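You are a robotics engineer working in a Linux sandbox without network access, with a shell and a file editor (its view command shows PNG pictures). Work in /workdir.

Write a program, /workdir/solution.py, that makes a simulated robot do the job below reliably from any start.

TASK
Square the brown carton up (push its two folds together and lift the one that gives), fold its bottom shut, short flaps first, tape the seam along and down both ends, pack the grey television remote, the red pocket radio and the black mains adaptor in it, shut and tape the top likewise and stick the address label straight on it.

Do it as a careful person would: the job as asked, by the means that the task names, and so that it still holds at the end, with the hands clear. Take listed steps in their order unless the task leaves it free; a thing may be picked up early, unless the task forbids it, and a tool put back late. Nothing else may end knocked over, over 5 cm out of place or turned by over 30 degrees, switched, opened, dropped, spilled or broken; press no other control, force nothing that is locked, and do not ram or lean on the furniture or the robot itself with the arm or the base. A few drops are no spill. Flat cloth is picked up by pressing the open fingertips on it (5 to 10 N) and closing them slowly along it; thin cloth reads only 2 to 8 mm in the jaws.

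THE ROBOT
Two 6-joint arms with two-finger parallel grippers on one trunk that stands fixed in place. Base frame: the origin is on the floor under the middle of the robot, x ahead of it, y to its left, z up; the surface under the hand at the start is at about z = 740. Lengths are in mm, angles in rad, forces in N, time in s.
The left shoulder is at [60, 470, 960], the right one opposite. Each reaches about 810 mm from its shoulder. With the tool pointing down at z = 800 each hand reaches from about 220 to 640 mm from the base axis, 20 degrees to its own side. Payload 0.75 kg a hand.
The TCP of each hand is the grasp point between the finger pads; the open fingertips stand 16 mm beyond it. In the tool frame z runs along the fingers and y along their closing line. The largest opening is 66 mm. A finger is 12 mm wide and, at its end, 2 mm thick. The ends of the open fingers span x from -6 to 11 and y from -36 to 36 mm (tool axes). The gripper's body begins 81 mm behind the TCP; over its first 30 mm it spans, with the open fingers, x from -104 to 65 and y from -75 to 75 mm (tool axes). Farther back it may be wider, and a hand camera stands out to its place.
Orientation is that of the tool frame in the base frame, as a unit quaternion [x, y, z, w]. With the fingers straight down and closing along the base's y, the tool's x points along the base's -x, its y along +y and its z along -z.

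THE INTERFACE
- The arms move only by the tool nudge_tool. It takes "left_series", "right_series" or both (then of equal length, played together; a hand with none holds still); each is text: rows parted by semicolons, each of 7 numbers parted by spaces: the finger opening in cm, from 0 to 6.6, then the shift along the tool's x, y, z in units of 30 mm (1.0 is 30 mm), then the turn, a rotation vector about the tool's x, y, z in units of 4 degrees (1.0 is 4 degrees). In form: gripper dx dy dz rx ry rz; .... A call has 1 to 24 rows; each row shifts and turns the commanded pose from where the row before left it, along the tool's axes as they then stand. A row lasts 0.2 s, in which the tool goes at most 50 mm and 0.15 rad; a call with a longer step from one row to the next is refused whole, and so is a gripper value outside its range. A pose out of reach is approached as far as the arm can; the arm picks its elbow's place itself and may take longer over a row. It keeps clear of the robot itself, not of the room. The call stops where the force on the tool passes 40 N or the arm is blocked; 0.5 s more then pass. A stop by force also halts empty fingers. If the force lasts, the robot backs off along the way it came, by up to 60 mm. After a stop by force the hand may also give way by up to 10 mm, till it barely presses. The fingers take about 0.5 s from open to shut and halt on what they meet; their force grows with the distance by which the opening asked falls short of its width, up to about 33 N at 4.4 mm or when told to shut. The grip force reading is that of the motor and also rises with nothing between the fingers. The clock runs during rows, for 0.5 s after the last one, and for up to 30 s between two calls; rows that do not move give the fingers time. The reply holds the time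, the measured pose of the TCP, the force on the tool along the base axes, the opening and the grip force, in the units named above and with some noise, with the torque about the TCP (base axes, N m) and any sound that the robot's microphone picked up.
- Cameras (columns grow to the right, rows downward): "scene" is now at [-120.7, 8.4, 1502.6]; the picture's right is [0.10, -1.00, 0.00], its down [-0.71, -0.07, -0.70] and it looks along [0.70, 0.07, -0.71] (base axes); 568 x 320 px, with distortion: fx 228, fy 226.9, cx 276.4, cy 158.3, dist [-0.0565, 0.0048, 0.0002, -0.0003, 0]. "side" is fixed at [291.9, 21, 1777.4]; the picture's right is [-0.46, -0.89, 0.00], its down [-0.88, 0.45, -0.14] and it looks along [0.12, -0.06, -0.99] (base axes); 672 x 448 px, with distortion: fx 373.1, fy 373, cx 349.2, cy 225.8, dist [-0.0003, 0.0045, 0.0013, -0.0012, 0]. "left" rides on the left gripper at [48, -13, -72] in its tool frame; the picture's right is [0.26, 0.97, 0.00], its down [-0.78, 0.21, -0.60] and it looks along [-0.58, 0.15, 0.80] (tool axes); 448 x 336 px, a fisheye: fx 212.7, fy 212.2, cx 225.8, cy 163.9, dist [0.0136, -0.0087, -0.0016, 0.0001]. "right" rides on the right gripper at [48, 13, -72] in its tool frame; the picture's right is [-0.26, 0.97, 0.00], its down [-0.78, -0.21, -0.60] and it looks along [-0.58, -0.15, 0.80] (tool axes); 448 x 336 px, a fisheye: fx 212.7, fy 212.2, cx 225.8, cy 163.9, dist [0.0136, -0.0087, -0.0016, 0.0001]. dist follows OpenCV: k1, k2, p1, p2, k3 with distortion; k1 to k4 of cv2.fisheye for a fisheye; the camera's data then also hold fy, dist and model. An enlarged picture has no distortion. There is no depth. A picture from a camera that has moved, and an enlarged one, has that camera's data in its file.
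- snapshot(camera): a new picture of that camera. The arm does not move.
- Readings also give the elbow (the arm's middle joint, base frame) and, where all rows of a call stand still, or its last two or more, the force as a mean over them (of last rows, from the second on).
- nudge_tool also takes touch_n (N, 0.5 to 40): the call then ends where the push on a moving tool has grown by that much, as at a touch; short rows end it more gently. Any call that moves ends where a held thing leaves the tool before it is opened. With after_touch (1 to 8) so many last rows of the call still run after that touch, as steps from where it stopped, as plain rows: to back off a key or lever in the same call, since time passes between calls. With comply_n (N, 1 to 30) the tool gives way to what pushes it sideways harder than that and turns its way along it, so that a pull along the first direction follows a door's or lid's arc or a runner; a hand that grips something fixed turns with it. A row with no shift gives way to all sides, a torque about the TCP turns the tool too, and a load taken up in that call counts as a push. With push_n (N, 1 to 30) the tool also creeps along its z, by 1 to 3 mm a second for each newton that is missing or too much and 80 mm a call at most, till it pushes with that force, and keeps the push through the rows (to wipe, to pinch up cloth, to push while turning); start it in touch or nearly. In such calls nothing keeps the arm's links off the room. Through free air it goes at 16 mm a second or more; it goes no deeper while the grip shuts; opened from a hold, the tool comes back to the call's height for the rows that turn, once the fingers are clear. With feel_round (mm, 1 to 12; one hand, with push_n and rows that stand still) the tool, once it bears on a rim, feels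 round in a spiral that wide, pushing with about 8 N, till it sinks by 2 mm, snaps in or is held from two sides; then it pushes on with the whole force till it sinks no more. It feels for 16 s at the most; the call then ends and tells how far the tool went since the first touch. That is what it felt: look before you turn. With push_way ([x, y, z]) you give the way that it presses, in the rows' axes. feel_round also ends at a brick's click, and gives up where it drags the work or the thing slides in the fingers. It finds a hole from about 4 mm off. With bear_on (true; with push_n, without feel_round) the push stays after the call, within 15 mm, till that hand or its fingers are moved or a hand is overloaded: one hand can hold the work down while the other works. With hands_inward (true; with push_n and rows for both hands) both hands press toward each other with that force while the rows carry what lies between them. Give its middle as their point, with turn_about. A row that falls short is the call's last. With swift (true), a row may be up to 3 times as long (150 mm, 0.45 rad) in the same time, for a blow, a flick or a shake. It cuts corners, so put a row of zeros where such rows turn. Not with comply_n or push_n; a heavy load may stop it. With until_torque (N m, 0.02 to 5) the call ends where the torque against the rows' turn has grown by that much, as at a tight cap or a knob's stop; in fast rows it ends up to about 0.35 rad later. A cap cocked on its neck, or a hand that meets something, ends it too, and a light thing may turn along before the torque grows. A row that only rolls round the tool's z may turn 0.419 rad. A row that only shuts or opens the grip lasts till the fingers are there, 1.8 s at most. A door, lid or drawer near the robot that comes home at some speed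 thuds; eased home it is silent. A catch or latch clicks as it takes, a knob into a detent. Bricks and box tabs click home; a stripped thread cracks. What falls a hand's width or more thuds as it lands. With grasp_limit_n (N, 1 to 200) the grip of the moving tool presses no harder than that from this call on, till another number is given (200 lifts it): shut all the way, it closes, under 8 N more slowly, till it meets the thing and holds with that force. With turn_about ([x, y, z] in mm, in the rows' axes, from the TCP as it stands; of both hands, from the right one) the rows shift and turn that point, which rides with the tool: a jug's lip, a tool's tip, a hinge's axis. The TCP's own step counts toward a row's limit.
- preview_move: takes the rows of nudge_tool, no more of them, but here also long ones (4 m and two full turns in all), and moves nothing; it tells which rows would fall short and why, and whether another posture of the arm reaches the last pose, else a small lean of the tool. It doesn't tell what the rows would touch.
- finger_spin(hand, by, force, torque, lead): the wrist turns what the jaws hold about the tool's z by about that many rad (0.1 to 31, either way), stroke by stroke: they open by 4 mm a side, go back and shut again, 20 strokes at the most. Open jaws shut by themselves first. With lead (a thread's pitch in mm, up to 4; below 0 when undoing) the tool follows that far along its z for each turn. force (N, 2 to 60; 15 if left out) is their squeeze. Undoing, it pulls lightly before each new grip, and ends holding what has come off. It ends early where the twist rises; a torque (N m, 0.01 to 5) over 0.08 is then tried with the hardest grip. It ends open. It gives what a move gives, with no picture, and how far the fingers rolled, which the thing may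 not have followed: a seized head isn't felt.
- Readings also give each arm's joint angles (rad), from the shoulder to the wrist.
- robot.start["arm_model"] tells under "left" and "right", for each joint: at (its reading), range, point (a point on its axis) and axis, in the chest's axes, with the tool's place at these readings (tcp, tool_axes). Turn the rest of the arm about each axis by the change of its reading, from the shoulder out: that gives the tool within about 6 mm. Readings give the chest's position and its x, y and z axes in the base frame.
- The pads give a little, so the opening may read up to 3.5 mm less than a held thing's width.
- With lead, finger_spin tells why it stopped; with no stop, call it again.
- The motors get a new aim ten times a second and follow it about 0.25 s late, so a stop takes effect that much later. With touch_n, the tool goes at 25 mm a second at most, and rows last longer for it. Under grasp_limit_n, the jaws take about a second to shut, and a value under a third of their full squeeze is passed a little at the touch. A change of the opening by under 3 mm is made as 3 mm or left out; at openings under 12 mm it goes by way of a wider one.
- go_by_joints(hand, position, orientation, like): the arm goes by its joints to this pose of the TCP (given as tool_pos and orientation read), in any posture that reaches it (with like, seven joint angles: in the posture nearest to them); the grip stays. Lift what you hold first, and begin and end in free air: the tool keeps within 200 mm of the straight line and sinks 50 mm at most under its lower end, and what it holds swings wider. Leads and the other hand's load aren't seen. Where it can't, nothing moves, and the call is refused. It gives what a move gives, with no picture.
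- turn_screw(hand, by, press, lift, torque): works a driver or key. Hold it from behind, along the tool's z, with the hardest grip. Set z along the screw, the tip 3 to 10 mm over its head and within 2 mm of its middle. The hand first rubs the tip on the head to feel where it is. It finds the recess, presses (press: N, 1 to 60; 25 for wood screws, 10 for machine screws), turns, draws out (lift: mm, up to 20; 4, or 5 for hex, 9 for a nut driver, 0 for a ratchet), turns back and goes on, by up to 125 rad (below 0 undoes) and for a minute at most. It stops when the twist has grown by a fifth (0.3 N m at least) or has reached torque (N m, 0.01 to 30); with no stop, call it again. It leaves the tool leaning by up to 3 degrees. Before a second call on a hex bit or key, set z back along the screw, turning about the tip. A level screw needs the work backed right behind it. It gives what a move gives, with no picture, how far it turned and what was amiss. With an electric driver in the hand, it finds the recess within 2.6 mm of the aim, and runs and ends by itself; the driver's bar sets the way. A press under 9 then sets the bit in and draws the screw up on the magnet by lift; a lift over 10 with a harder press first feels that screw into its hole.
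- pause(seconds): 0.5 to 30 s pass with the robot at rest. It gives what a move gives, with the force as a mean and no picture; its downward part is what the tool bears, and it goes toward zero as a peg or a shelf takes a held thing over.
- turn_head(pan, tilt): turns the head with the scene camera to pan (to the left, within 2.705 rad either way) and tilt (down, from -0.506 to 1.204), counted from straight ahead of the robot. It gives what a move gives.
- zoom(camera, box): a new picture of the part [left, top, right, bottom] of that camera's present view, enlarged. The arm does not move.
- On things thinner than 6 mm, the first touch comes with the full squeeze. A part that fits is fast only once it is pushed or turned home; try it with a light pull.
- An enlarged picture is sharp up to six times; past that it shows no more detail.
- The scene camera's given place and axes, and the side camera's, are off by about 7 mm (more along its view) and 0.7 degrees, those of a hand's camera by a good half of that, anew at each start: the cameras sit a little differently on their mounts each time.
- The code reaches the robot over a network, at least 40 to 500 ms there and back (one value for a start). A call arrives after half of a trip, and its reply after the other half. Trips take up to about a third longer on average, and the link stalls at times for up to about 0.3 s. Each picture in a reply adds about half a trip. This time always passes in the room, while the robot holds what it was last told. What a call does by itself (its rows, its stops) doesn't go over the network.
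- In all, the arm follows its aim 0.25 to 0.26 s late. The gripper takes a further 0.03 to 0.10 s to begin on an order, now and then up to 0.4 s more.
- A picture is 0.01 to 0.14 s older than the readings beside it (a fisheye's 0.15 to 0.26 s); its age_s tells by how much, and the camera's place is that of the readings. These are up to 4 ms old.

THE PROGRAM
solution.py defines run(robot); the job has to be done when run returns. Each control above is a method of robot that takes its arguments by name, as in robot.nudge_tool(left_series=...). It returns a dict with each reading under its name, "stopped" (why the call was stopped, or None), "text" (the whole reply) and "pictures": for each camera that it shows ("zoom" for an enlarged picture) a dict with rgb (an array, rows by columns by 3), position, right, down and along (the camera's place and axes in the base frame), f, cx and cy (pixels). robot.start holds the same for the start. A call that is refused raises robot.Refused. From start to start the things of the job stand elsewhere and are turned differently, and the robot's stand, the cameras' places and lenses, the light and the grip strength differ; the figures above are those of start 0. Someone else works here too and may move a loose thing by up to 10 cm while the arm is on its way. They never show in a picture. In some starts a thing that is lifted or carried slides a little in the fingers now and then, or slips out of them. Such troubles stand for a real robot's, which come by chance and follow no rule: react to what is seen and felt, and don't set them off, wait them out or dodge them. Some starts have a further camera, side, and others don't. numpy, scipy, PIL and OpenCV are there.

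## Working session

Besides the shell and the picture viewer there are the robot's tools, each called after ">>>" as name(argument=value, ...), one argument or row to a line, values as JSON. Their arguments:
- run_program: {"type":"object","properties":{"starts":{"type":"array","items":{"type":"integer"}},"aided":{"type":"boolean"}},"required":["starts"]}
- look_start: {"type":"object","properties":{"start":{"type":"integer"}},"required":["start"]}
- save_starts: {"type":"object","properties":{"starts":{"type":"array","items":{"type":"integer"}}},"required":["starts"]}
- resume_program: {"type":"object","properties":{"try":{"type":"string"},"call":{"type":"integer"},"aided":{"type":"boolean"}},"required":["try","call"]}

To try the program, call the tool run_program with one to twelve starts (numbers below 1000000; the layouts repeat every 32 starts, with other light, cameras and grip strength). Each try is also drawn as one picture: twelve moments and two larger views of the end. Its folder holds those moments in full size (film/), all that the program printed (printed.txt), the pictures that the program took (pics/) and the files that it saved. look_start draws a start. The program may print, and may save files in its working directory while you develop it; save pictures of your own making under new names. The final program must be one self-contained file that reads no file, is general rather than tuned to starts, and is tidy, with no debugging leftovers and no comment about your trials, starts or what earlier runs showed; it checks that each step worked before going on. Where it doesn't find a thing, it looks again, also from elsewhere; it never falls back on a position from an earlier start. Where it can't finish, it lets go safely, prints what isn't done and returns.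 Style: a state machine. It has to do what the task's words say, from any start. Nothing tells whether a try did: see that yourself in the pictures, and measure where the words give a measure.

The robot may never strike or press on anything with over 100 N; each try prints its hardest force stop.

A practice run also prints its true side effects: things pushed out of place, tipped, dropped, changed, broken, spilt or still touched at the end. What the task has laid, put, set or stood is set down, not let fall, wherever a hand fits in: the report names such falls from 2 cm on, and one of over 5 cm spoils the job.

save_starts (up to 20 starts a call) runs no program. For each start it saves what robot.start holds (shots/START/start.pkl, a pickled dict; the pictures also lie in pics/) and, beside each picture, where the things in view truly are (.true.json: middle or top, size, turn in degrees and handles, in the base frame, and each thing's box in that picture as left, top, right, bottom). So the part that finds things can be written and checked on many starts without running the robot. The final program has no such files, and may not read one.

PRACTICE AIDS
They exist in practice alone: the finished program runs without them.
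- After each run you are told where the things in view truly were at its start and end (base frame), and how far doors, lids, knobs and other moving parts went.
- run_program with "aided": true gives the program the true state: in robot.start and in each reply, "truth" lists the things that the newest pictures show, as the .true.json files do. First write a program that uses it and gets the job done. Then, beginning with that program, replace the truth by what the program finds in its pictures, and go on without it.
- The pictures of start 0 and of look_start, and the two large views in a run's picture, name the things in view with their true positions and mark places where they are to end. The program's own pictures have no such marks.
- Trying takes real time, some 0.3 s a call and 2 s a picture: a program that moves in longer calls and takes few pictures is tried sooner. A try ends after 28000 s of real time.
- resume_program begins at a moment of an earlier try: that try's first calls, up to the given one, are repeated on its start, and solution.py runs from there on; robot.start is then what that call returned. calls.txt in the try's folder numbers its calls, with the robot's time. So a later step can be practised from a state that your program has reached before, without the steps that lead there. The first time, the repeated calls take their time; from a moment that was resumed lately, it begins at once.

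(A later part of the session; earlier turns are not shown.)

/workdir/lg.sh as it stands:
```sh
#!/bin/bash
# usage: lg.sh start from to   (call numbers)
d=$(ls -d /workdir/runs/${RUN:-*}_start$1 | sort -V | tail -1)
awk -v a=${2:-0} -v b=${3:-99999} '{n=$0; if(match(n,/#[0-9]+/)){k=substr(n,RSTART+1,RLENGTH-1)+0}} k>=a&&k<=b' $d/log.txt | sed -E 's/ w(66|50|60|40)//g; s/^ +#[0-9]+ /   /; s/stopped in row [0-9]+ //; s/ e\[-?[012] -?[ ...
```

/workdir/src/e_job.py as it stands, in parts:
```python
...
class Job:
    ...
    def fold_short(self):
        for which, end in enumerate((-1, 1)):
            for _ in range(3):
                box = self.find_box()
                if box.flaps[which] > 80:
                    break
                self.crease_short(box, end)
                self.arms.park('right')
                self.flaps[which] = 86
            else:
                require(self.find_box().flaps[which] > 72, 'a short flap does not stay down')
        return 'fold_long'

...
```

```bash
cd /workdir && c(){ W=200 ./lg.sh $@ | sed -E 's/ e\[[^]]*\]//g; s/crease_short//; s/ sq[0-9]+//; s/ gun\[[^]]*\] a-?[0-9]+//; s/ d-?[0-9]+//; s/ w2[23]//' | cut -c1-${C:-95}; }; c 53 107 117; c 39 134 141;  c 59 149 196 | sed -E 's/ F\[[^]]*\]//g' | grep -v 'take_gun'; grep -E '^#(57|58|59|60)' runs/067_start39/calls.txt | cut -c1-200; grep -A1 -E '^ *(58|59)\b' runs/067_start39/calls.txt | cut -c1-250
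```

```text
#107 :266 |R[488 -220 1001] F[-19 -9 -6]
#108 :267 |R[493 -217 956] F[5 2 6]
#109 :268 |R[492 -217 955] F[-10 -6 -1] w2 || in[388 -221 902] y-9 rb86
#110 :269 |R[471 -217 952] F[14 11 3] w2 || in[387 -223 902] y-10 lb22 rb86
#111 :270 |R[453 -208 940] F[3 1 9] w3 || in[386 -214 903] y-13 t91 bt-2 lb49 rb86
#112 :271 |R[443 -211 928] F[-0 0 -4] w24 || in[374 -213 901] y-14 lb44 rb86
#113 :272 |R[426 -206 916] F[-10 -9 -1] w46 || in[350 -207 901] y-13 lb24 rb86
#114 :273 |R[423 -208 923] F[-14 -8 -3] w45 || in[348 -206 901] y-13 lb22 rb86
#115 :274 |R[422 -207 895] F[3 3 7] w45 || in[340 -204 901] y-13 lb21 rb86
#116 :275 |R[480 -220 982] F[-19 -9 -7] w52 || in[343 -204 901] y-13 lb18 rb86
#117 :276 |R[481 -218 914] F[4 2 5] w52
#134 :266 |R[477 -182 1002] F[-18 -12 -9]
#135 :267 |R[483 -180 956] F[3 3 7]
#136 :268 |R[483 -180 954] F[8 5 12] w2 || in[370 -184 903] y-7 rb84
#137 :269 |R[462 -180 952] F[13 13 2] w2 || in[368 -186 902] y-8 lb22 rb84
#138 :270 |R[441 -175 941] F[3 2 8] w3 || in[366 -183 904] y-9 t92 bt-2 lb48 rb84
#139 :271 |R[433 -175 928] F[-7 -10 4] w24 || in[352 -183 901] y-9 lb41 rb84
#140 :272 |R[416 -170 915] F[-8 -10 0] w46 || in[331 -179 901] y-9 lb25 rb84
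#141 :273 |R[411 -169 923] F[-12 -10 -3] w45 || in[327 -177 901] y-8 lb22 rb84
#149 fold_long:318 |L[287 -168 917] || in[345 -173 901] y-4 bt2
#150 fold_long:319 |L[288 -168 916]
#151 fold_long:321 |R[348 -231 965]
#152 fold_long:322 |R[327 -539 1057]
   see shut carton (2) [350 -172] y-3 s0.44 err[5 -1] 0.6
   see gun (1) [482 -482] y13 s0.90 err[8 2] 0.9 old
   see gun (1) [483 -483] y12 s0.81 err[9 1] 0.4
== tape call 164 t 309
#165 tape:399 T-0.09 |R[152 -3 88]
#167 tape:404 T0.03 |R[145 -30 -48]
#168 tape:405 T0.05 |R[135 -28 -56]
#169 tape:406 T-0.34 |R[111 -27 -53]
#170 tape:406 T-0.37 |R[102 -27 -53]
#171 tape:406 T-0.43 |R[94 -26 -53] w24
#172 tape:407 T-0.42 |R[93 -25 -22] w24
#173 tape:410 T-0.57 |R[92 -26 2] w24
#174 tape:410 T-0.42 |R[89 -26 8] w24
#175 tape:410 T-0.19 |R[87 -25 12] w24
#176 tape:410 T-0.13 |R[84 -26 14] w24
#177 tape:410 T-0.11 |R[77 -27 18] w24
#178 tape:418 T0.48 |R[70 -23 7]
#179 tape:420 T0.33 |R[55 -23 2]
#180 tape:420 T0.39 |R[54 -23 3]
#181 tape:421 T0.41 |R[33 -23 1]
#182 tape:424 |L[287 -169 964] || in[346 -170 901] y-4 bb54 ft2
#183 tape:425 |L[382 -116 936] w20 || in[346 -171 901] y-4 bb53
#184 tape:426 |L[379 -115 915] w20 || in[346 -173 901] y-4 bb53 bt2
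#185 tape:427 |L[379 -114 915] w20 || in[346 -172 901] y-4 bb53
#186 tape:428 T-0.50 |R[-5 -26 2]
#187 tape:429 T-0.07 |R[-52 -25 -2]
#188 tape:429 T-0.42 |R[-48 -23 -6]
#189 tape:430 T-0.40 |R[-82 -24 -8]
#190 tape:432 T-0.34 |R[-117 -25 -9]
#191 tape:432 T-0.34 |R[-123 -25 -10]
#192 tape:432 T0.22 |R[-135 -26 -15]
#193 tape:435 T0.39 |R[-138 -28 -22]
#194 tape:437 T0.47 |R[-115 -27 -14]
#195 tape:437 T0.48 |R[-106 -26 -10] w24
#196 tape:437 T0.56 |R[-98 -27 -7] w24
58 84.7 s nudge_tool
59 86.0 s nudge_tool
60 87.4 s nudge_tool
```

```bash
cd /workdir; ls; wc -l src/*.py dev.py; cat solution.py
```

```text
__pycache__
cal
dev.py
dry.py
ev.sh
lag
last.sh
lay.py
layouts.pkl
lg.sh
lib.py
m.png
m2.png
mont.py
old
pics
plot.py
runs
shots
show.py
solution.py
src
src_064
start0
state
sub.py
summary.txt
t.py
t1.py
t2.py
t3.py
t4.py
tidy.sh
tv.py
util.py
  362 src/a_base.py
   52 src/b_things.py
  319 src/c_vision.py
  116 src/d_eyes.py
  755 src/e_job.py
  159 dev.py
 1763 total
import sys; sys.path.insert(0,'/workdir')
from dev import *
def run(robot):
    drive(robot,3000,most=6)
```

```bash
cd /workdir; cat src/a_base.py src/b_things.py
```

```text
"""Squares, folds, tapes, packs, closes and labels a carton with two arms. Lengths in mm, base frame."""
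import collections
import functools
import itertools

import cv2
import numpy as np
from scipy.spatial.transform import Rotation

# ---------------------------------------------------------------- geometry

DEG = np.pi / 180
X, Y, Z = np.eye(3)
TABLE = 740.0
HANDS = ('left', 'right')


class Trouble(Exception):
    """A step did not work out."""


def require(fact, complaint):
    if not fact:
        raise Trouble(complaint)


def unit(v):
    return np.asarray(v, float) / np.linalg.norm(v)


def sind(a):
    return np.sin(a * DEG)


def cosd(a):
    return np.cos(a * DEG)


def rot(axis, degrees):
    return Rotation.from_rotvec(unit(axis) * degrees * DEG).as_matrix()


def heading(degrees):
    return np.array([cosd(degrees), sind(degrees), 0.0])


def azimuth(v):
    return np.arctan2(v[1], v[0]) / DEG


def wrap(a, period=360):
    return (a + period / 2) % period - period / 2


def at_height(p, z):
    return np.array([p[0], p[1], z], float)


def frame(z, y):
    """Tool axes with the fingers along z, closing as nearly as possible along y."""
    z = unit(z)
    y = unit(y - z * (y @ z))
    return np.stack([np.cross(y, z), y, z], 1)


def leaning(towards, tilt, closing):
    """Tool axes with the fingers down, their tips leading by tilt degrees in a level direction."""
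    return frame(-Z * cosd(tilt) + towards * sind(tilt), closing)


def by_tip(tip, axes):
    """The tool pose that puts the fingertips' end at a point."""
    return tip - 16 * axes[:, 2], axes


# ---------------------------------------------------------------- kinematics

UPPER, FORE, TOOL, BEND = 305.9, 300.0, 200.0, 0.1974
LIMITS = np.array([[-3.05, 3.05], [-1.81, 1.22], [0.035, 3.10], [-3.05, 3.05], [-1.83, 2.19], [-3.05, 3.05]])
SHOULDER = {'left': np.array([60.0, 470, 960]), 'right': np.array([60.0, -470, 960])}
SENSE = {'left': np.array([-1.0, 1, 1, -1, 1, -1]), 'right': np.ones(6)}
STIFFNESS = np.array([250.0, 250, 300, 150, 150, 150])
FLANGE = np.array([[0.0, 0, 1], [0, 1, 0], [-1, 0, 0]])
PARK = {'left': np.array([0.25, -0.3, 1.85, 0, 1.55, 0.25]), 'right': np.array([-0.25, -0.3, 1.85, 0, 1.55, -0.25])}


def rx(a):
    c, s = np.cos(a), np.sin(a)
    return np.array([[1, 0, 0], [0, c, -s], [0, s, c]])


def ry(a):
    c, s = np.cos(a), np.sin(a)
    return np.array([[c, 0, s], [0, 1, 0], [-s, 0, c]])


def rz(a):
    c, s = np.cos(a), np.sin(a)
    return np.array([[c, -s, 0], [s, c, 0], [0, 0, 1]])


def links(hand, q):
    """Elbow, wrist, tool point and tool axes at these joint angles."""
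    q = q * SENSE[hand]
    waist = rz(q[0])
    elbow = SHOULDER[hand] + waist @ ry(q[1] + BEND) @ Z * UPPER
    fore = waist @ ry(q[1] + q[2] - np.pi / 2)
    wrist = elbow + fore @ X * FORE
    axes = fore @ rx(q[3]) @ ry(q[4]) @ rx(q[5]) @ FLANGE
    return elbow, wrist, wrist + axes[:, 2] * TOOL, axes


def forward(hand, q):
    return links(hand, q)[2:]


def postures(hand, p, axes, spare=2.0):
    """All joint angles that reach a tool pose with some stretch to spare."""
    w = p - axes[:, 2] * TOOL - SHOULDER[hand]
    d = np.linalg.norm(w)
    if not 40 < d < UPPER + FORE - spare:
        return []
    q0 = np.arctan2(w[1], w[0])
    q1 = np.arctan2(np.hypot(w[0], w[1]), w[2]) - np.arccos((UPPER**2 + d * d - FORE**2) / (2 * UPPER * d)) - BEND
    q2 = np.pi - np.arccos((UPPER**2 + FORE**2 - d * d) / (2 * UPPER * FORE)) + BEND
    m = (rz(q0) @ ry(q1 + q2 - np.pi / 2)).T @ axes @ FLANGE.T
    found = [np.array([q0, q1, q2, np.arctan2(s * m[1, 0], -s * m[2, 0]), s * np.arccos(np.clip(m[0, 0], -1, 1)),
                       np.arctan2(s * m[0, 1], s * m[0, 2])]) * SENSE[hand] for s in (1, -1)]
    return [q for q in found if np.all(q > LIMITS[:, 0]) and np.all(q < LIMITS[:, 1])]


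def reaches(hand, poses, spare=8):
    return all(postures(hand, *pose, spare) for pose in poses)


def solve(hand, p, axes, near=None):
    found = postures(hand, p, axes)
    if not found:
        raise Trouble('the %s hand does not reach %s' % (hand, np.round(p)))
    return min(found, key=lambda q: abs(q[3]) - 0.8 * np.sign(q[4]) if near is None else abs(q - near).sum())


def straight(hand, q, goals, speed=150, spin=40):
    """Joint angles, one set a row, along straight lines through the goal poses."""
    p, axes = forward(hand, q)
    path = []
    for goal, goal_axes in goals:
        turn = Rotation.from_matrix(axes.T @ goal_axes).as_rotvec()
        rows = max(1, int(np.ceil(5 * max(np.linalg.norm(goal - p) / speed, np.linalg.norm(turn) / DEG / spin) - 1e-6)))
        for k in np.arange(1, rows + 1) / rows:
            step = solve(hand, p + (goal - p) * k, axes @ Rotation.from_rotvec(turn * k).as_matrix(), q)
            if abs(step - q).max() > 1.3:
                raise Trouble('the %s wrist cannot follow to %s' % (hand, np.round(goal)))
            q = step
            path.append(q)
        p, axes = goal, goal_axes
    return path


def swing(start, end):
    rows = max(2, int(np.ceil((abs(end - start) / [0.09, 0.09, 0.11, 0.15, 0.13, 0.15]).max())))
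    return [start + (end - start) * k / rows for k in range(1, rows + 1)]


def divided(rows):
    """The steps from each row of {hand: joint angles} to the next, none longer than the robot takes."""
    steps = []
    for start, end in zip(rows, rows[1:]):
        parts = 1
        for h in start:
            (p0, a0), (p1, a1) = forward(h, start[h]), forward(h, end[h])
            turn = Rotation.from_matrix(a0.T @ a1).magnitude()
            parts = max(parts, int(np.ceil(max(np.linalg.norm(p1 - p0) / 47, abs(end[h] - start[h]).max() / 0.2, turn / 0.145))))
        steps += [{h: start[h] + (end[h] - start[h]) * k / parts for h in start} for k in range(1, parts + 1)]
    return steps


def lead(hand, q, way):
    """How far the motors' aim must be ahead of joints that turn this way, against friction and the arm's weight."""
    elbow, wrist, p = [(v - SHOULDER[hand])[:2] / 1000 for v in links(hand, q)[:3]]
    load = (0.5 * elbow + 0.9 * wrist + 0.6 * p) @ unit(wrist)
    friction = np.array([3.0, 10 + 9 * load, 8.0, 4.5, 4.0, 4.0])
    return (friction * way + [0, -5.6 - 22.3 * load, -3.7, 0, 0, 0]) / 1000


def tip_of(pose):
    return pose[0] + 16 * pose[1][:, 2]


# ---------------------------------------------------------------- arms

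class Arms:
    """Moves the arms in true coordinates, given the joints' offsets.

    aim is where a hand is meant to be and sent is what its motors were told. The two differ by the offsets, by the
    lead against friction and by a bias, which makes up for the error that is left or presses on something.
    """

    def __init__(self, robot):
        self.robot = robot
        self.reply = robot.start
        self.offset = {h: np.zeros(6) for h in HANDS}
        self.opening = dict.fromkeys(HANDS, 66.0)
        self.sent, self.aim, self.way, self.bias = {}, {}, {}, {}
        self.adrift = set(HANDS)
        self.sounds = ''
        self.held = None
        for h in HANDS:
            self.halted(h)

    def halted(self, hand):
        """After a stop the motors aim at where the hand is."""
        self.sent[hand], self.aim[hand] = self.read(hand), self.joints(hand)
        self.way[hand], self.bias[hand] = np.zeros(6), np.zeros(6)

    def call(self, control, **arguments):
        try:
            reply = getattr(self.robot, control)(**arguments)
        except self.robot.Refused as refusal:
            raise Trouble('%s was refused: %s' % (control, refusal))
        if 'left_tool_pos' in reply:
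            self.reply = reply
        self.sounds += ''.join(line for line in reply['text'].splitlines() if line.startswith('heard'))
        return reply

    def heard(self, sound):
        """Whether this was heard since the last time of asking."""
        sounds, self.sounds = self.sounds, ''
        return sound in sounds

    def read(self, hand):
        return np.delete(np.array(self.reply[hand + '_joint angles'], float), 2)

    def joints(self, hand):
        return self.read(hand) + self.offset[hand]

    def pose(self, hand):
        return forward(hand, self.joints(hand))

    def tip(self, hand):
        return tip_of(self.pose(hand))

    def target(self, hand):
        return forward(hand, self.aim[hand])

    def width(self, hand):
        return self.reply[hand + '_width']

    def play(self, paths, grips=None, steady=False, bias=None):
        """Runs joint paths together. The bias fades to the given one, or to none, unless steady."""
        rows = max(map(len, paths.values()))
        told = [{} for _ in range(rows)]
        for h, path in paths.items():
            final = self.bias[h] if steady else (bias or {}).get(h, np.zeros(6))
            for i in range(rows):
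                q = path[min(i, len(path) - 1)]
                self.way[h] = np.clip(self.way[h] + (q - self.aim[h]) / 0.004, -1, 1)
                self.aim[h] = q
                fade = min(1, (i + 1) / min(rows, 3))
                told[i][h] = q - self.offset[h] + lead(h, q, self.way[h]) + self.bias[h] + (final - self.bias[h]) * fade
            self.bias[h] = final
        self.opening.update(grips or {})
        self.send(told)

    def send(self, told):
        """Sends rows of {hand: joint angles}. Friction alone can trip a stop, so after one it goes on once more."""
        for _ in range(2):
            steps = divided([{h: self.sent[h] for h in told[0]}] + told)
            for first in range(0, len(steps), 24):
                batch = steps[first:first + 24]
                series = {h + '_series': self.series(h, [step[h] for step in batch]) for h in told[0]}
                stopped = self.call('nudge_tool', **series)['stopped']
                if stopped:
                    break
                self.sent.update(batch[-1])
            else:
                return
            self.sent = {h: self.read(h) for h in HANDS}
            self.adrift.update(HANDS)
            if self.held and 'left the tool' in stopped:
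                break
            told = steps[first + np.argmin([sum(abs(q - self.sent[h]).sum() for h, q in step.items()) for step in batch]):]
        for h in HANDS:
            self.halted(h)
        raise Trouble('the arm was ' + stopped)

    def series(self, hand, path):
        p, axes = forward(hand, self.sent[hand])
        rows = []
        for q in path:
            p1, axes1 = forward(hand, q)
            step = np.r_[axes.T @ (p1 - p) / 30, Rotation.from_matrix(axes.T @ axes1).as_rotvec() / DEG / 4]
            rows.append('%.2f ' % (self.opening[hand] / 10) + ' '.join('%.5f' % v for v in step))
            p, axes = p1, axes1
        return ';'.join(rows)

    def move(self, goals, grips=None, speed=150, spin=35, **options):
        """Straight lines through {hand: poses}. Lists of equal length keep in step."""
        legs = {h: [] for h in goals}
        for i in range(max(map(len, goals.values()))):
            leg = {h: straight(h, legs[h][-1] if legs[h] else self.aim[h], [g[min(i, len(g) - 1)]], speed, spin)
                   for h, g in goals.items()}
            rows = max(map(len, leg.values()))
            for h, path in leg.items():
                known = np.array([legs[h][-1] if legs[h] else self.aim[h]] + path)
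                when = np.arange(1, rows + 1) / rows * len(path)
                legs[h] += list(np.stack([np.interp(when, np.arange(len(known)), column) for column in known.T], 1))
        self.play(legs, grips, **options)

    def go(self, hand, *goals, grip=None, **options):
        self.move({hand: goals}, None if grip is None else {hand: grip}, **options)

    def shift(self, hand, by, **options):
        p, axes = self.target(hand)
        self.go(hand, (p + by, axes), **options)

    def fly(self, goals, grips=None):
        """Joint moves through free air to {hand: pose}."""
        self.play({h: swing(self.aim[h], solve(h, *pose)) for h, pose in goals.items()}, grips)

    def creep(self, goals, grips=None, speed=60):
        """Goes from where the hands really are through {hand: poses}, so that the error so far is made up for."""
        for h in goals:
            self.aim[h] = self.joints(h)
            self.bias[h] = self.sent[h] - self.read(h) - lead(h, self.aim[h], self.way[h])
        self.move(goals, grips, speed=speed, steady=True)

    def settle(self, *hands, within=2.0, tries=2):
        wanted = {h: self.target(h) for h in hands}
        for _ in range(tries):
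            off = {h: [pose] for h, pose in wanted.items() if np.linalg.norm(self.pose(h)[0] - pose[0]) > within}
            if off:
                self.creep(off)

    def press(self, forces):
        """Leans on what the fingertips touch with about {hand: force in N}, for as long as the moves are steady."""
        bias = {}
        for h, force in forces.items():
            q = self.aim[h] = self.joints(h)
            torque = np.array([(tip_of(forward(h, q + step)) - self.tip(h)) @ force for step in np.eye(6) / 1000])
            self.way[h] = np.clip(self.way[h] + torque, -1, 1)
            bias[h] = torque / STIFFNESS
        self.play({h: [self.aim[h]] * 3 for h in forces}, bias=bias)

    def grip(self, hand, opening, rows=3):
        self.play({hand: [self.aim[hand]] * rows}, {hand: opening}, steady=True)

    def parked(self, hand):
        return np.allclose(self.aim[hand], PARK[hand], atol=0.1)

    def park(self, *hands):
        """Swings open hands out of the way. The first time, a move to a given pose makes the motors' aim known."""
        hands = hands or HANDS
        self.play({h: swing(self.aim[h], PARK[h]) for h in hands}, dict.fromkeys(hands, 66))
        for h in self.adrift.intersection(hands):
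            sent = PARK[h] - self.offset[h]
            p, axes = forward(h, sent)
            self.call('go_by_joints', hand=h, position=p.tolist(), orientation=Rotation.from_matrix(axes).as_quat().tolist(),
                      like=np.insert(sent, 2, 0).tolist())
            self.halted(h)
            self.sent[h], self.aim[h] = sent, PARK[h]
            self.adrift.remove(h)


# ---------------------------------------------------------------- the things of the job

HALF_LONG, HALF_WIDE, HALF_FLAT = 113.5, 78.5, 186.5
CARD, WALL, FLAP = 3.5, 92.0, 75.5
ITEMS = {'remote': (150, 44, 20), 'radio': (105, 56, 28), 'adaptor': (76, 46, 30)}
# In the carton: across, turn, height over the floor, the hand's lean. Only the flat remote lies under the short flaps.
STOWED = {'remote': (36, 0, 0, 15), 'adaptor': (-26, 0, 0, -12), 'radio': (-11, -90, 30, 0)}
GRIP = (0, 0, 9)
GUN_GRIP = np.array([-200.0, 34, -7])
GUN_TO_TOOL = np.diag([-1.0, 1, -1]) @ rot(Y, 22)
GUN_MASS, GUN_WEIGHT = np.array([80.0, 15, 0]), 3.8
ROLL_TO_ROLLER, ROLLER, HANDLE = (110, -59), 12.0, 23.0


class Place:
    """A level frame: its origin, u along the thing and away from the robot, v to the left."""

    def __init__(self, origin, yaw, **findings):
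        self.__dict__.update(findings)
        self.origin = np.array(origin, float)
        self.yaw = yaw
        self.u, self.v = heading(yaw), heading(yaw + 90)

    def at(self, along=0.0, across=0.0, up=0.0):
        return self.origin + along * self.u + across * self.v + up * Z

    def local(self, p):
        return (p - self.origin) @ np.array([self.u, self.v, Z]).T

    def grid(self, alongs, acrosses, up=0.0):
        return np.array([self.at(along, across, up) for along in alongs for across in acrosses])

    def outline(self, length, width):
        steps = np.linspace(-0.5, 0.5, 11)
        return np.concatenate([self.grid(steps * length, (-width / 2, width / 2)), self.grid((-length / 2, length / 2), steps * width)])

    def distance(self, points, length, width):
        """From the nearest of the points to a rectangle about the origin, seen from above."""
        return np.linalg.norm(np.maximum(0, abs(self.local(points)[:, :2]) - [length / 2, width / 2]), axis=1).min()


def holding_gun(roller, axes):
    """The tool pose for a pose of the gun, whose axes run to its nose, to its roll and along its roller."""
    return roller + axes @ GUN_GRIP, axes @ GUN_TO_TOOL


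def gun_axes(travel, lean):
    """The gun nose down, with the nose leading by lean degrees along the way that it travels."""
    nose, roll = travel * sind(lean) - Z * cosd(lean), -travel * cosd(lean) - Z * sind(lean)
    return np.stack([nose, roll, np.cross(nose, roll)], 1)
```

```bash
cd /workdir; cat src/c_vision.py
```

```text
# ---------------------------------------------------------------- pictures

class View:
    """A picture and its camera: a fisheye, or a pinhole for an enlarged picture."""

    def __init__(self, picture, camera, joints=None):
        self.rgb, self.camera, self.joints = np.asarray(picture['rgb']), camera, joints
        self.focal = np.array([picture['f'], picture.get('fy', picture['f'])])
        self.centre = np.array([picture['cx'], picture['cy']])
        self.bulge = np.r_[picture['dist'][::-1], 1] if picture.get('model') == 'fisheye' else None
        self.given = np.array(picture['position'], float), np.array([picture[k] for k in ('right', 'down', 'along')], float).T
        self.position, self.axes = self.given
        self.slopes, self.shades = {}, {}

    def correct(self, errors):
        """Puts the camera where it truly was, given its shift, its turn and, on a hand, the joints' offsets."""
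        error = errors[self.camera]
        position, axes = self.given
        turn = Rotation.from_rotvec(error[3:6]).as_matrix()
        if self.joints is None:
            self.position, self.axes = position + error[:3], turn @ axes
        else:
            (p0, a0), (p1, a1) = forward(self.camera, self.joints), forward(self.camera, self.joints + error[6:])
            self.position, self.axes = p1 + a1 @ (a0.T @ (position - p0) + error[:3]), a1 @ turn @ a0.T @ axes
        return self

    def pixels(self, points):
        seen = (points - self.position) @ self.axes
        if self.bulge is None:
            return seen[..., :2] / seen[..., 2:] * self.focal + self.centre
        off = np.linalg.norm(seen[..., :2], axis=-1, keepdims=True) + 1e-9
        angle = np.arctan2(off, seen[..., 2:])
        return seen[..., :2] / off * angle * np.polyval(self.bulge, angle**2) * self.focal + self.centre

    def rays(self, pixels):
        """Unit directions in the camera's own axes."""
        flat = (pixels - self.centre) / self.focal
        off = np.linalg.norm(flat, axis=1, keepdims=True) + 1e-9
        angle = np.arctan(off) if self.bulge is None else off
        for _ in range(0 if self.bulge is None else 8):
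            angle = off / np.polyval(self.bulge, angle**2)
        return np.c_[flat / off * np.sin(angle), np.cos(angle)]

    def shade(self, name, points):
        """From 0 to 1, how clearly the picture shows that shade at the points. What is out of view counts as middling."""
        if not self.shades:
            red, green, blue = np.moveaxis(cv2.GaussianBlur(self.rgb, (0, 0), 0.8) + np.float32(5), 2, 0)
            dark = np.interp(np.maximum(red, blue), (95, 135), (1, 0))
            orange = np.interp(blue / green, (0.47, 0.6), (1, 0)) * np.interp(green / red, (0.75, 0.83), (1, 0))
            shades = dict(dark=dark, orange=orange, red=np.interp(green / red, (0.53, 0.66), (1, 0)) * (1 - orange),
                          pale=np.interp(blue / red, (0.7, 0.84), (0, 1)) * (1 - dark))
            shades['tape'] = np.interp(blue / green, (0.56, 0.64), (1, 0)) * np.interp(green / red, (0.77, 0.83), (1, 0))
            shades['wood'] = 1 - np.max(list(shades.values()), 0)
            self.shades = {shade: np.pad(image[1:-1, 1:-1], 1, constant_values=0.7) for shade, image in shades.items()}
        spot = np.clip(self.pixels(points) + 0.5, 0, np.array(self.rgb.shape[1::-1]) - 1).astype(int)
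        return self.shades[name][spot[..., 1], spot[..., 0]]

    def edges(self, pieces, blur):
        """From 0 to 1, how clearly an edge runs along each straight piece, given by its two ends."""
        if blur not in self.slopes:
            fine = cv2.resize(np.log(self.rgb.astype(np.float32) + 25), None, fx=2, fy=2, interpolation=cv2.INTER_CUBIC)
            fine = cv2.GaussianBlur(fine, (0, 0), 2 * blur)
            slope = np.stack(np.gradient(fine, axis=(1, 0)), 2) * 5 * np.hypot(blur, 0.8)
            self.slopes[blur] = np.pad(slope[1:-1, 1:-1], ((1, 1), (1, 1), (0, 0), (0, 0)))
        slope = self.slopes[blur]
        ends = (2 * self.pixels(pieces) + 1).astype(np.float32)
        run = ends[..., 1, :] - ends[..., 0, :]
        mean = 0
        for part in 0.1, 0.3, 0.5, 0.7, 0.9:
            spot = np.clip((ends[..., 0, :] + part * run).astype(int), 0, np.array(slope.shape[1::-1]) - 1)
            mean = mean + slope[spot[..., 1], spot[..., 0]] / 5
        run = (run / (np.linalg.norm(run, axis=-1, keepdims=True) + 1e-6))[..., None]
        across = np.linalg.norm(mean[..., 0, :] * run[..., 1, :] - mean[..., 1, :] * run[..., 0, :], axis=-1)
        along = np.linalg.norm((mean * run).sum(-2), axis=-1)
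        strength = np.maximum(0, across - along)
        return np.where(abs(mean).any((-1, -2)), strength / (strength + 0.15), 0.4)


class Views:
    """Several pictures, taken as one."""

    def __init__(self, *views):
        self.views = views

    def edges(self, pieces, blur):
        return np.mean([view.edges(pieces, blur) for view in self.views], 0)


# ---------------------------------------------------------------- self-calibration

HAND_ERROR = np.r_[4, 4, 4, np.array([0.5, 0.5, 0.5, 1.2, 0.5, 0.7, 3, 3, 3]) * DEG]
USUAL_ERROR = np.r_[HAND_ERROR, HAND_ERROR, 7, 7, 7, np.full(3, 0.7 * DEG)]


def matches(views):
    """Rows of two views' numbers and the rays along which they see the same detail."""
    sift, features, found = cv2.SIFT_create(1200, contrastThreshold=0.02), [], []
    for view in views:
        points, looks = sift.detectAndCompute(cv2.cvtColor(view.rgb, cv2.COLOR_RGB2GRAY), None)
        require(len(points) > 1, 'the %s camera shows nothing' % view.camera)
        pixels = np.array([point.pt for point in points]) - 0.25
        features.append((pixels, np.sqrt(looks / looks.sum(1, keepdims=True)), view.rays(pixels)))
    for i, j in itertools.combinations(range(len(views)), 2):
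        (pixels_a, looks_a, rays_a), (pixels_b, looks_b, rays_b) = features[i], features[j]
        base = views[j].position - views[i].position
        if np.linalg.norm(base) < 20:
            continue
        alike = looks_a @ looks_b.T
        two = np.argpartition(-alike, 1, 1)[:, :2]
        apart, partner = np.sqrt(2 - 2 * np.take_along_axis(alike, two, 1).clip(max=1)), two[:, 0]
        sure = (apart[:, 0] < 0.75 * apart[:, 1]) & (alike.argmax(0)[partner] == np.arange(len(alike)))
        if views[i].camera == views[j].camera:
            sure &= np.linalg.norm(pixels_a - pixels_b[partner], axis=1) > 4
        rays_a, rays_b = rays_a[sure], rays_b[partner[sure]]
        a, b = rays_a @ views[i].axes.T, rays_b @ views[j].axes.T
        cos = (a * b).sum(1)
        depth = np.array([a @ base - cos * (b @ base), cos * (a @ base) - b @ base]) / (1 - cos**2 + 1e-9)
        gap = np.linalg.norm(depth[0, :, None] * a - depth[1, :, None] * b - base, axis=1)
        meet = (depth.min(0) > 120) & (depth.max(0) < 1500) & (gap < 15 + 0.14 * depth.min(0))
        found.append(np.c_[np.tile([i, j], (meet.sum(), 1)), rays_a[meet], rays_b[meet]])
    return np.vstack(found)


def camera_errors(views):
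    """The errors of joints and camera mounts with which the rays meet best, and how many pairs then do."""
    pairs = matches(views)
    i, j = pairs[:, :2].T.astype(int)

    def errors(x):
        return dict(zip(HANDS + ('scene',), np.split(x * USUAL_ERROR, (12, 24))))

    def misses(x):
        for view in views:
            view.correct(errors(x))
        places, axes = np.array([view.position for view in views]), np.array([view.axes for view in views])
        a, b = np.einsum('nij,nj->ni', axes[i], pairs[:, 2:5]), np.einsum('nij,nj->ni', axes[j], pairs[:, 5:])
        base = places[j] - places[i]
        return 212 * (np.cross(a, b) * base).sum(1) / np.sqrt((np.cross(base, a)**2 + np.cross(base, b)**2).sum(1))

    x = np.zeros(len(USUAL_ERROR))
    for scale in np.repeat([10, 4, 1.5, 0.6], 3):
        miss = misses(x)
        weight = 0.25 / (scale**2 + miss**2)
        change = np.stack([(misses(x + step) - miss) * 1000 for step in np.eye(len(x)) / 1000], 1)
        x = x - np.linalg.solve(change.T @ (change * weight[:, None]) + np.eye(len(x)), change.T @ (weight * miss) + x)
    return errors(x), (abs(misses(x)) < 1).sum()


# ---------------------------------------------------------------- shapes

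def line(*corners, piece=35):
    """The straight pieces of a line through the corners."""
    pieces = []
    for a, b in zip(corners, corners[1:]):
        points = np.linspace(a, b, max(1, round(np.linalg.norm(np.subtract(a, b)) / piece)) + 1)
        pieces += zip(points, points[1:])
    return np.array(pieces)


def rectangle(length, width, up, middle=(0, 0), piece=30):
    corners = (1, 1), (1, -1), (-1, -1), (-1, 1), (1, 1)
    return line(*[(middle[0] + length * a / 2, middle[1] + width * b / 2, up) for a, b in corners], piece=piece)


def circle(radius, up):
    return line(*[radius * heading(angle) + up * Z for angle in range(0, 361, 30)])


def spots(*outlines):
    return np.concatenate(outlines).mean(1)


class Shape:
    """How a thing looks: straight pieces of its edges, and spots by the shades that they have."""

    def __init__(self, *edges, **shades):
        self.edges, self.shades = np.concatenate(edges), shades
        self.per_mm = 1 / DEG / np.linalg.norm(self.edges[..., :2], axis=-1).max()

    def match(self, view, poses, blur=None):
        """From 0 to 1, how well the picture shows the thing at each pose: x, y, z and yaw. No blur leaves out the edges."""
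        if len(poses) > 2000:
            return np.concatenate([self.match(view, some, blur) for some in np.array_split(poses, len(poses) // 1000)])
        scores = [view.shade(name, placed(points, poses)).mean(1) for name, points in self.shades.items()]
        scores = [np.mean(scores, 0)] if scores else []
        if blur:
            scores.append(view.edges(placed(self.edges, poses), blur).mean(1))
        return np.mean(scores, 0)

    def fits(self, view, guess, reach, turn):
        """The places within reach and turn of the guess where the picture shows the thing best."""
        stages = [(12, None), (4.5, 2)] if self.shades else [(5.5, 2)]
        stages += [(1.4, 1.2), (0.4, 0.7)]
        step, blur = stages[0]
        poses = nearby(np.r_[guess.origin, guess.yaw], reach, step, turn, step * self.per_mm)
        scores, fits = self.match(view, poses, blur), []
        apart = 1.6 * step * np.array([1, 1, 1, self.per_mm])
        for _ in range(5):
            pose = poses[scores.argmax()]
            scores[(abs(poses - pose) < apart).all(1)] = 0
            for step, blur in stages[1:]:
                close = nearby(pose, 3.1 * step, step, min(turn, 3.1 * step * self.per_mm), step * self.per_mm)
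                fine = self.match(view, close, blur)
                pose = close[fine.argmax()]
            fits.append(Place(pose[:3], pose[3], score=fine.max()))
        return fits

    def locate(self, view, guess, reach, turn):
        return best(self.fits(view, guess, reach, turn))


def best(places):
    return max(places, key=lambda place: place.score)


def placed(points, poses):
    poses = poses.reshape((-1,) + (1,) * (points.ndim - 1) + (4,))
    cos, sin = cosd(poses[..., 3]), sind(poses[..., 3])
    along, across, up = np.moveaxis(points, -1, 0)
    return np.stack([along * cos - across * sin, along * sin + across * cos, up + 0 * cos], -1) + poses[..., :3]


def nearby(pose, reach, step, turn, turn_step):
    shifts, turns = (size * np.arange(-(most // size), most // size + 1) for most, size in ((reach, step), (turn, turn_step)))
    return pose + np.stack(np.meshgrid(shifts, shifts, [0], turns), -1).reshape(-1, 4)


def item_shape(name, **shades):
    length, width, height = ITEMS[name]
    foot = line((-length / 2, -width / 2, 0), (-length / 2, width / 2, 0), piece=20)
    around = spots(rectangle(length + 24, width + 24, height / 2))
    return Shape(rectangle(length, width, height, piece=22), foot, wood=around, **shades)


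SHAPES = {
    'remote': item_shape('remote', pale=spots(rectangle(140, 34, 20))),
    'radio': item_shape('radio', red=spots(rectangle(68, 48, 28, (-14, 0), 15)), pale=spots(rectangle(12, 32, 28, (37, 0), 12))),
    'adaptor': item_shape('adaptor', dark=spots(rectangle(68, 41, 30, piece=15)), pale=spots(rectangle(26, 18, 30, piece=12))),
    'label': Shape(rectangle(114, 76, 0, piece=20), pale=spots(rectangle(104, 66, 0)), dark=spots(rectangle(134, 96, 0))),
    'gun': Shape(circle(55, 25), circle(38, 25), rectangle(124, 21, 15, (-121, -25)), orange=spots(circle(47, 25)),
                 red=spots(circle(25, 25), line((-70, -25, 10), (-180, -25, 10), piece=10))),
    'stuck label': Shape(rectangle(114, 76, 0, piece=20), pale=spots(rectangle(104, 66, 0))),
    'roller': Shape(line((45, 24, 30), (0, 24, 12), (-8, 24, -9), (-8, -24, -9), (0, -24, 12), (45, -24, 30), piece=16),
                    orange=spots(line((-11, 21, -4), (-11, -21, -4), piece=6), line((30, 21, 24), (30, -21, 24), piece=6))),
    'flat carton': Shape(rectangle(243, 373, 10), *[line((46 * end, 36.5, 12), (121 * end, 36.5, 12)) for end in (-1, 1)]),
}


def fit_tube(view, guess, reach):
    """The lying tube: the place under its upper face, and how far it leans to the left."""
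    def shape(lean):
        top = 2 * HALF_WIDE * cosd(lean)
        down = np.array([0, -2 * HALF_WIDE * sind(lean), -top])
        left, right, far = np.array([[-121.5, HALF_LONG, top], [-121.5, -HALF_LONG, top], [121.5, HALF_LONG, top]])
        return Shape(rectangle(243, 2 * HALF_LONG, top), line(far, far + down, left + down, left), line(left + down, right + down, right))

    fits = []
    for top in Shape(rectangle(243, 2 * HALF_LONG, 155)).fits(view, guess, reach, 20)[:3]:
        for lean in range(-32, 33, 4):
            poses = nearby(np.r_[top.origin, top.yaw], 2 + lean**2 / 40, 1.9, 0.7, 0.6)
            scores = shape(lean).match(view, poses, 1.2)
            pose = poses[scores.argmax()]
            fits.append(Place(pose[:3], pose[3], score=scores.max(), lean=lean))
    return best(fits)


def near_wall(height):
    return line(*[(0, HALF_WIDE * side, -height * low) for side, low in ((1, 0), (1, 1), (-1, 1), (-1, 0), (1, 0))])


def right_wall(height):
    return line((0, -HALF_WIDE, -height), (2 * HALF_LONG, -HALF_WIDE, -height), (2 * HALF_LONG, -HALF_WIDE, 0), piece=45)


def fit_shut_box(view, guess, reach):
    """The carton with its upper flaps shut, given by the middle of its rim."""
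    lid = rectangle(220, 156, CARD, piece=55), *[line((-110, side, CARD), (110, side, CARD), piece=45) for side in (-1.3, 1.3)]
    walls = [wall(guess.origin[2] - TABLE) - HALF_LONG * X for wall in (near_wall, right_wall)]
    return Shape(*walls, *lid).locate(view, guess, reach, min(25, reach / 3))


def fit_open_box(view, guess, reach, flaps):
    """The open carton, given by the middle of its rim, with the angles of its flaps: near, far, left and right."""
    rim = guess.origin[2]
    wall = near_wall(rim - TABLE)
    short, long = (line((-half, 0), (-half, length), (half, length), (half, 0)) for half, length in ((74, 79), (111, FLAP)))
    parts = np.repeat(np.eye(5), [len(wall), len(short), len(short), len(long), len(long)], 0)

    def match(values, blur):
        """Rows of the near wall's x, y and yaw, the long walls' yaw and four flap angles give a score for each part."""
        x, y, wall_yaw, yaw, *angles = values.T[..., None, None]
        local = [np.moveaxis(wall, -1, 0)]
        for side, angle in zip((-1, 1), angles[:2]):
            local.append((HALF_LONG + side * (112 - short[..., 1] * sind(angle)), short[..., 0], short[..., 1] * cosd(angle) - 4))
        for side, angle in zip((1, -1), angles[2:]):
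            local.append((HALF_LONG + long[..., 0], side * (77 - long[..., 1] * sind(angle)), long[..., 1] * cosd(angle) + 2))
        pieces = [np.stack(np.broadcast_arrays(x + along * cosd(yaw) - across * sind(wall_yaw),
                                               y + along * sind(yaw) + across * cosd(wall_yaw), rim + up), -1)
                  for along, across, up in local]
        return view.edges(np.concatenate(pieces, 1), blur) @ parts / len(parts)

    fits = []
    for near in Shape(wall).fits(view, Place(guess.at(-HALF_LONG), guess.yaw), reach, 25):
        values = np.r_[near.origin[:2], near.yaw, near.yaw, flaps]
        for blur, step, shears, turns in (2, 2, 8, 11), (1.2, 0.8, 4, 4), (0.8, 0.4, 3, 3):
            shear, turn = np.meshgrid(np.arange(-shears, shears + 1) * step, np.arange(-turns, turns + 1) * step, indexing='ij')
            trials = values + shear[..., None] * np.eye(8)[3] + turn[..., None] * (np.arange(8) > 3)
            scores = match(trials.reshape(-1, 8), blur).reshape(*shear.shape, 5)[..., 1:]
            row = scores.max(1).sum(1).argmax()
            values[3:] = trials[row, 0, 3], *trials[row, scores[row].argmax(0), np.arange(4, 8)]
            trials = np.tile(values, (125, 1))
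            trials[:, :3] = nearby(np.insert(values[:3], 2, 0), 1.1 * step, step / 2, 1.1 * step, step / 2)[:, [0, 1, 3]]
            scores = match(trials, blur).sum(1)
            values = trials[scores.argmax()]
        x, y, _, yaw = values[:4]
        fits.append(Place([x, y, rim] + HALF_LONG * heading(yaw), yaw, score=scores.max(), flaps=values[4:]))
    return best(fits)
```

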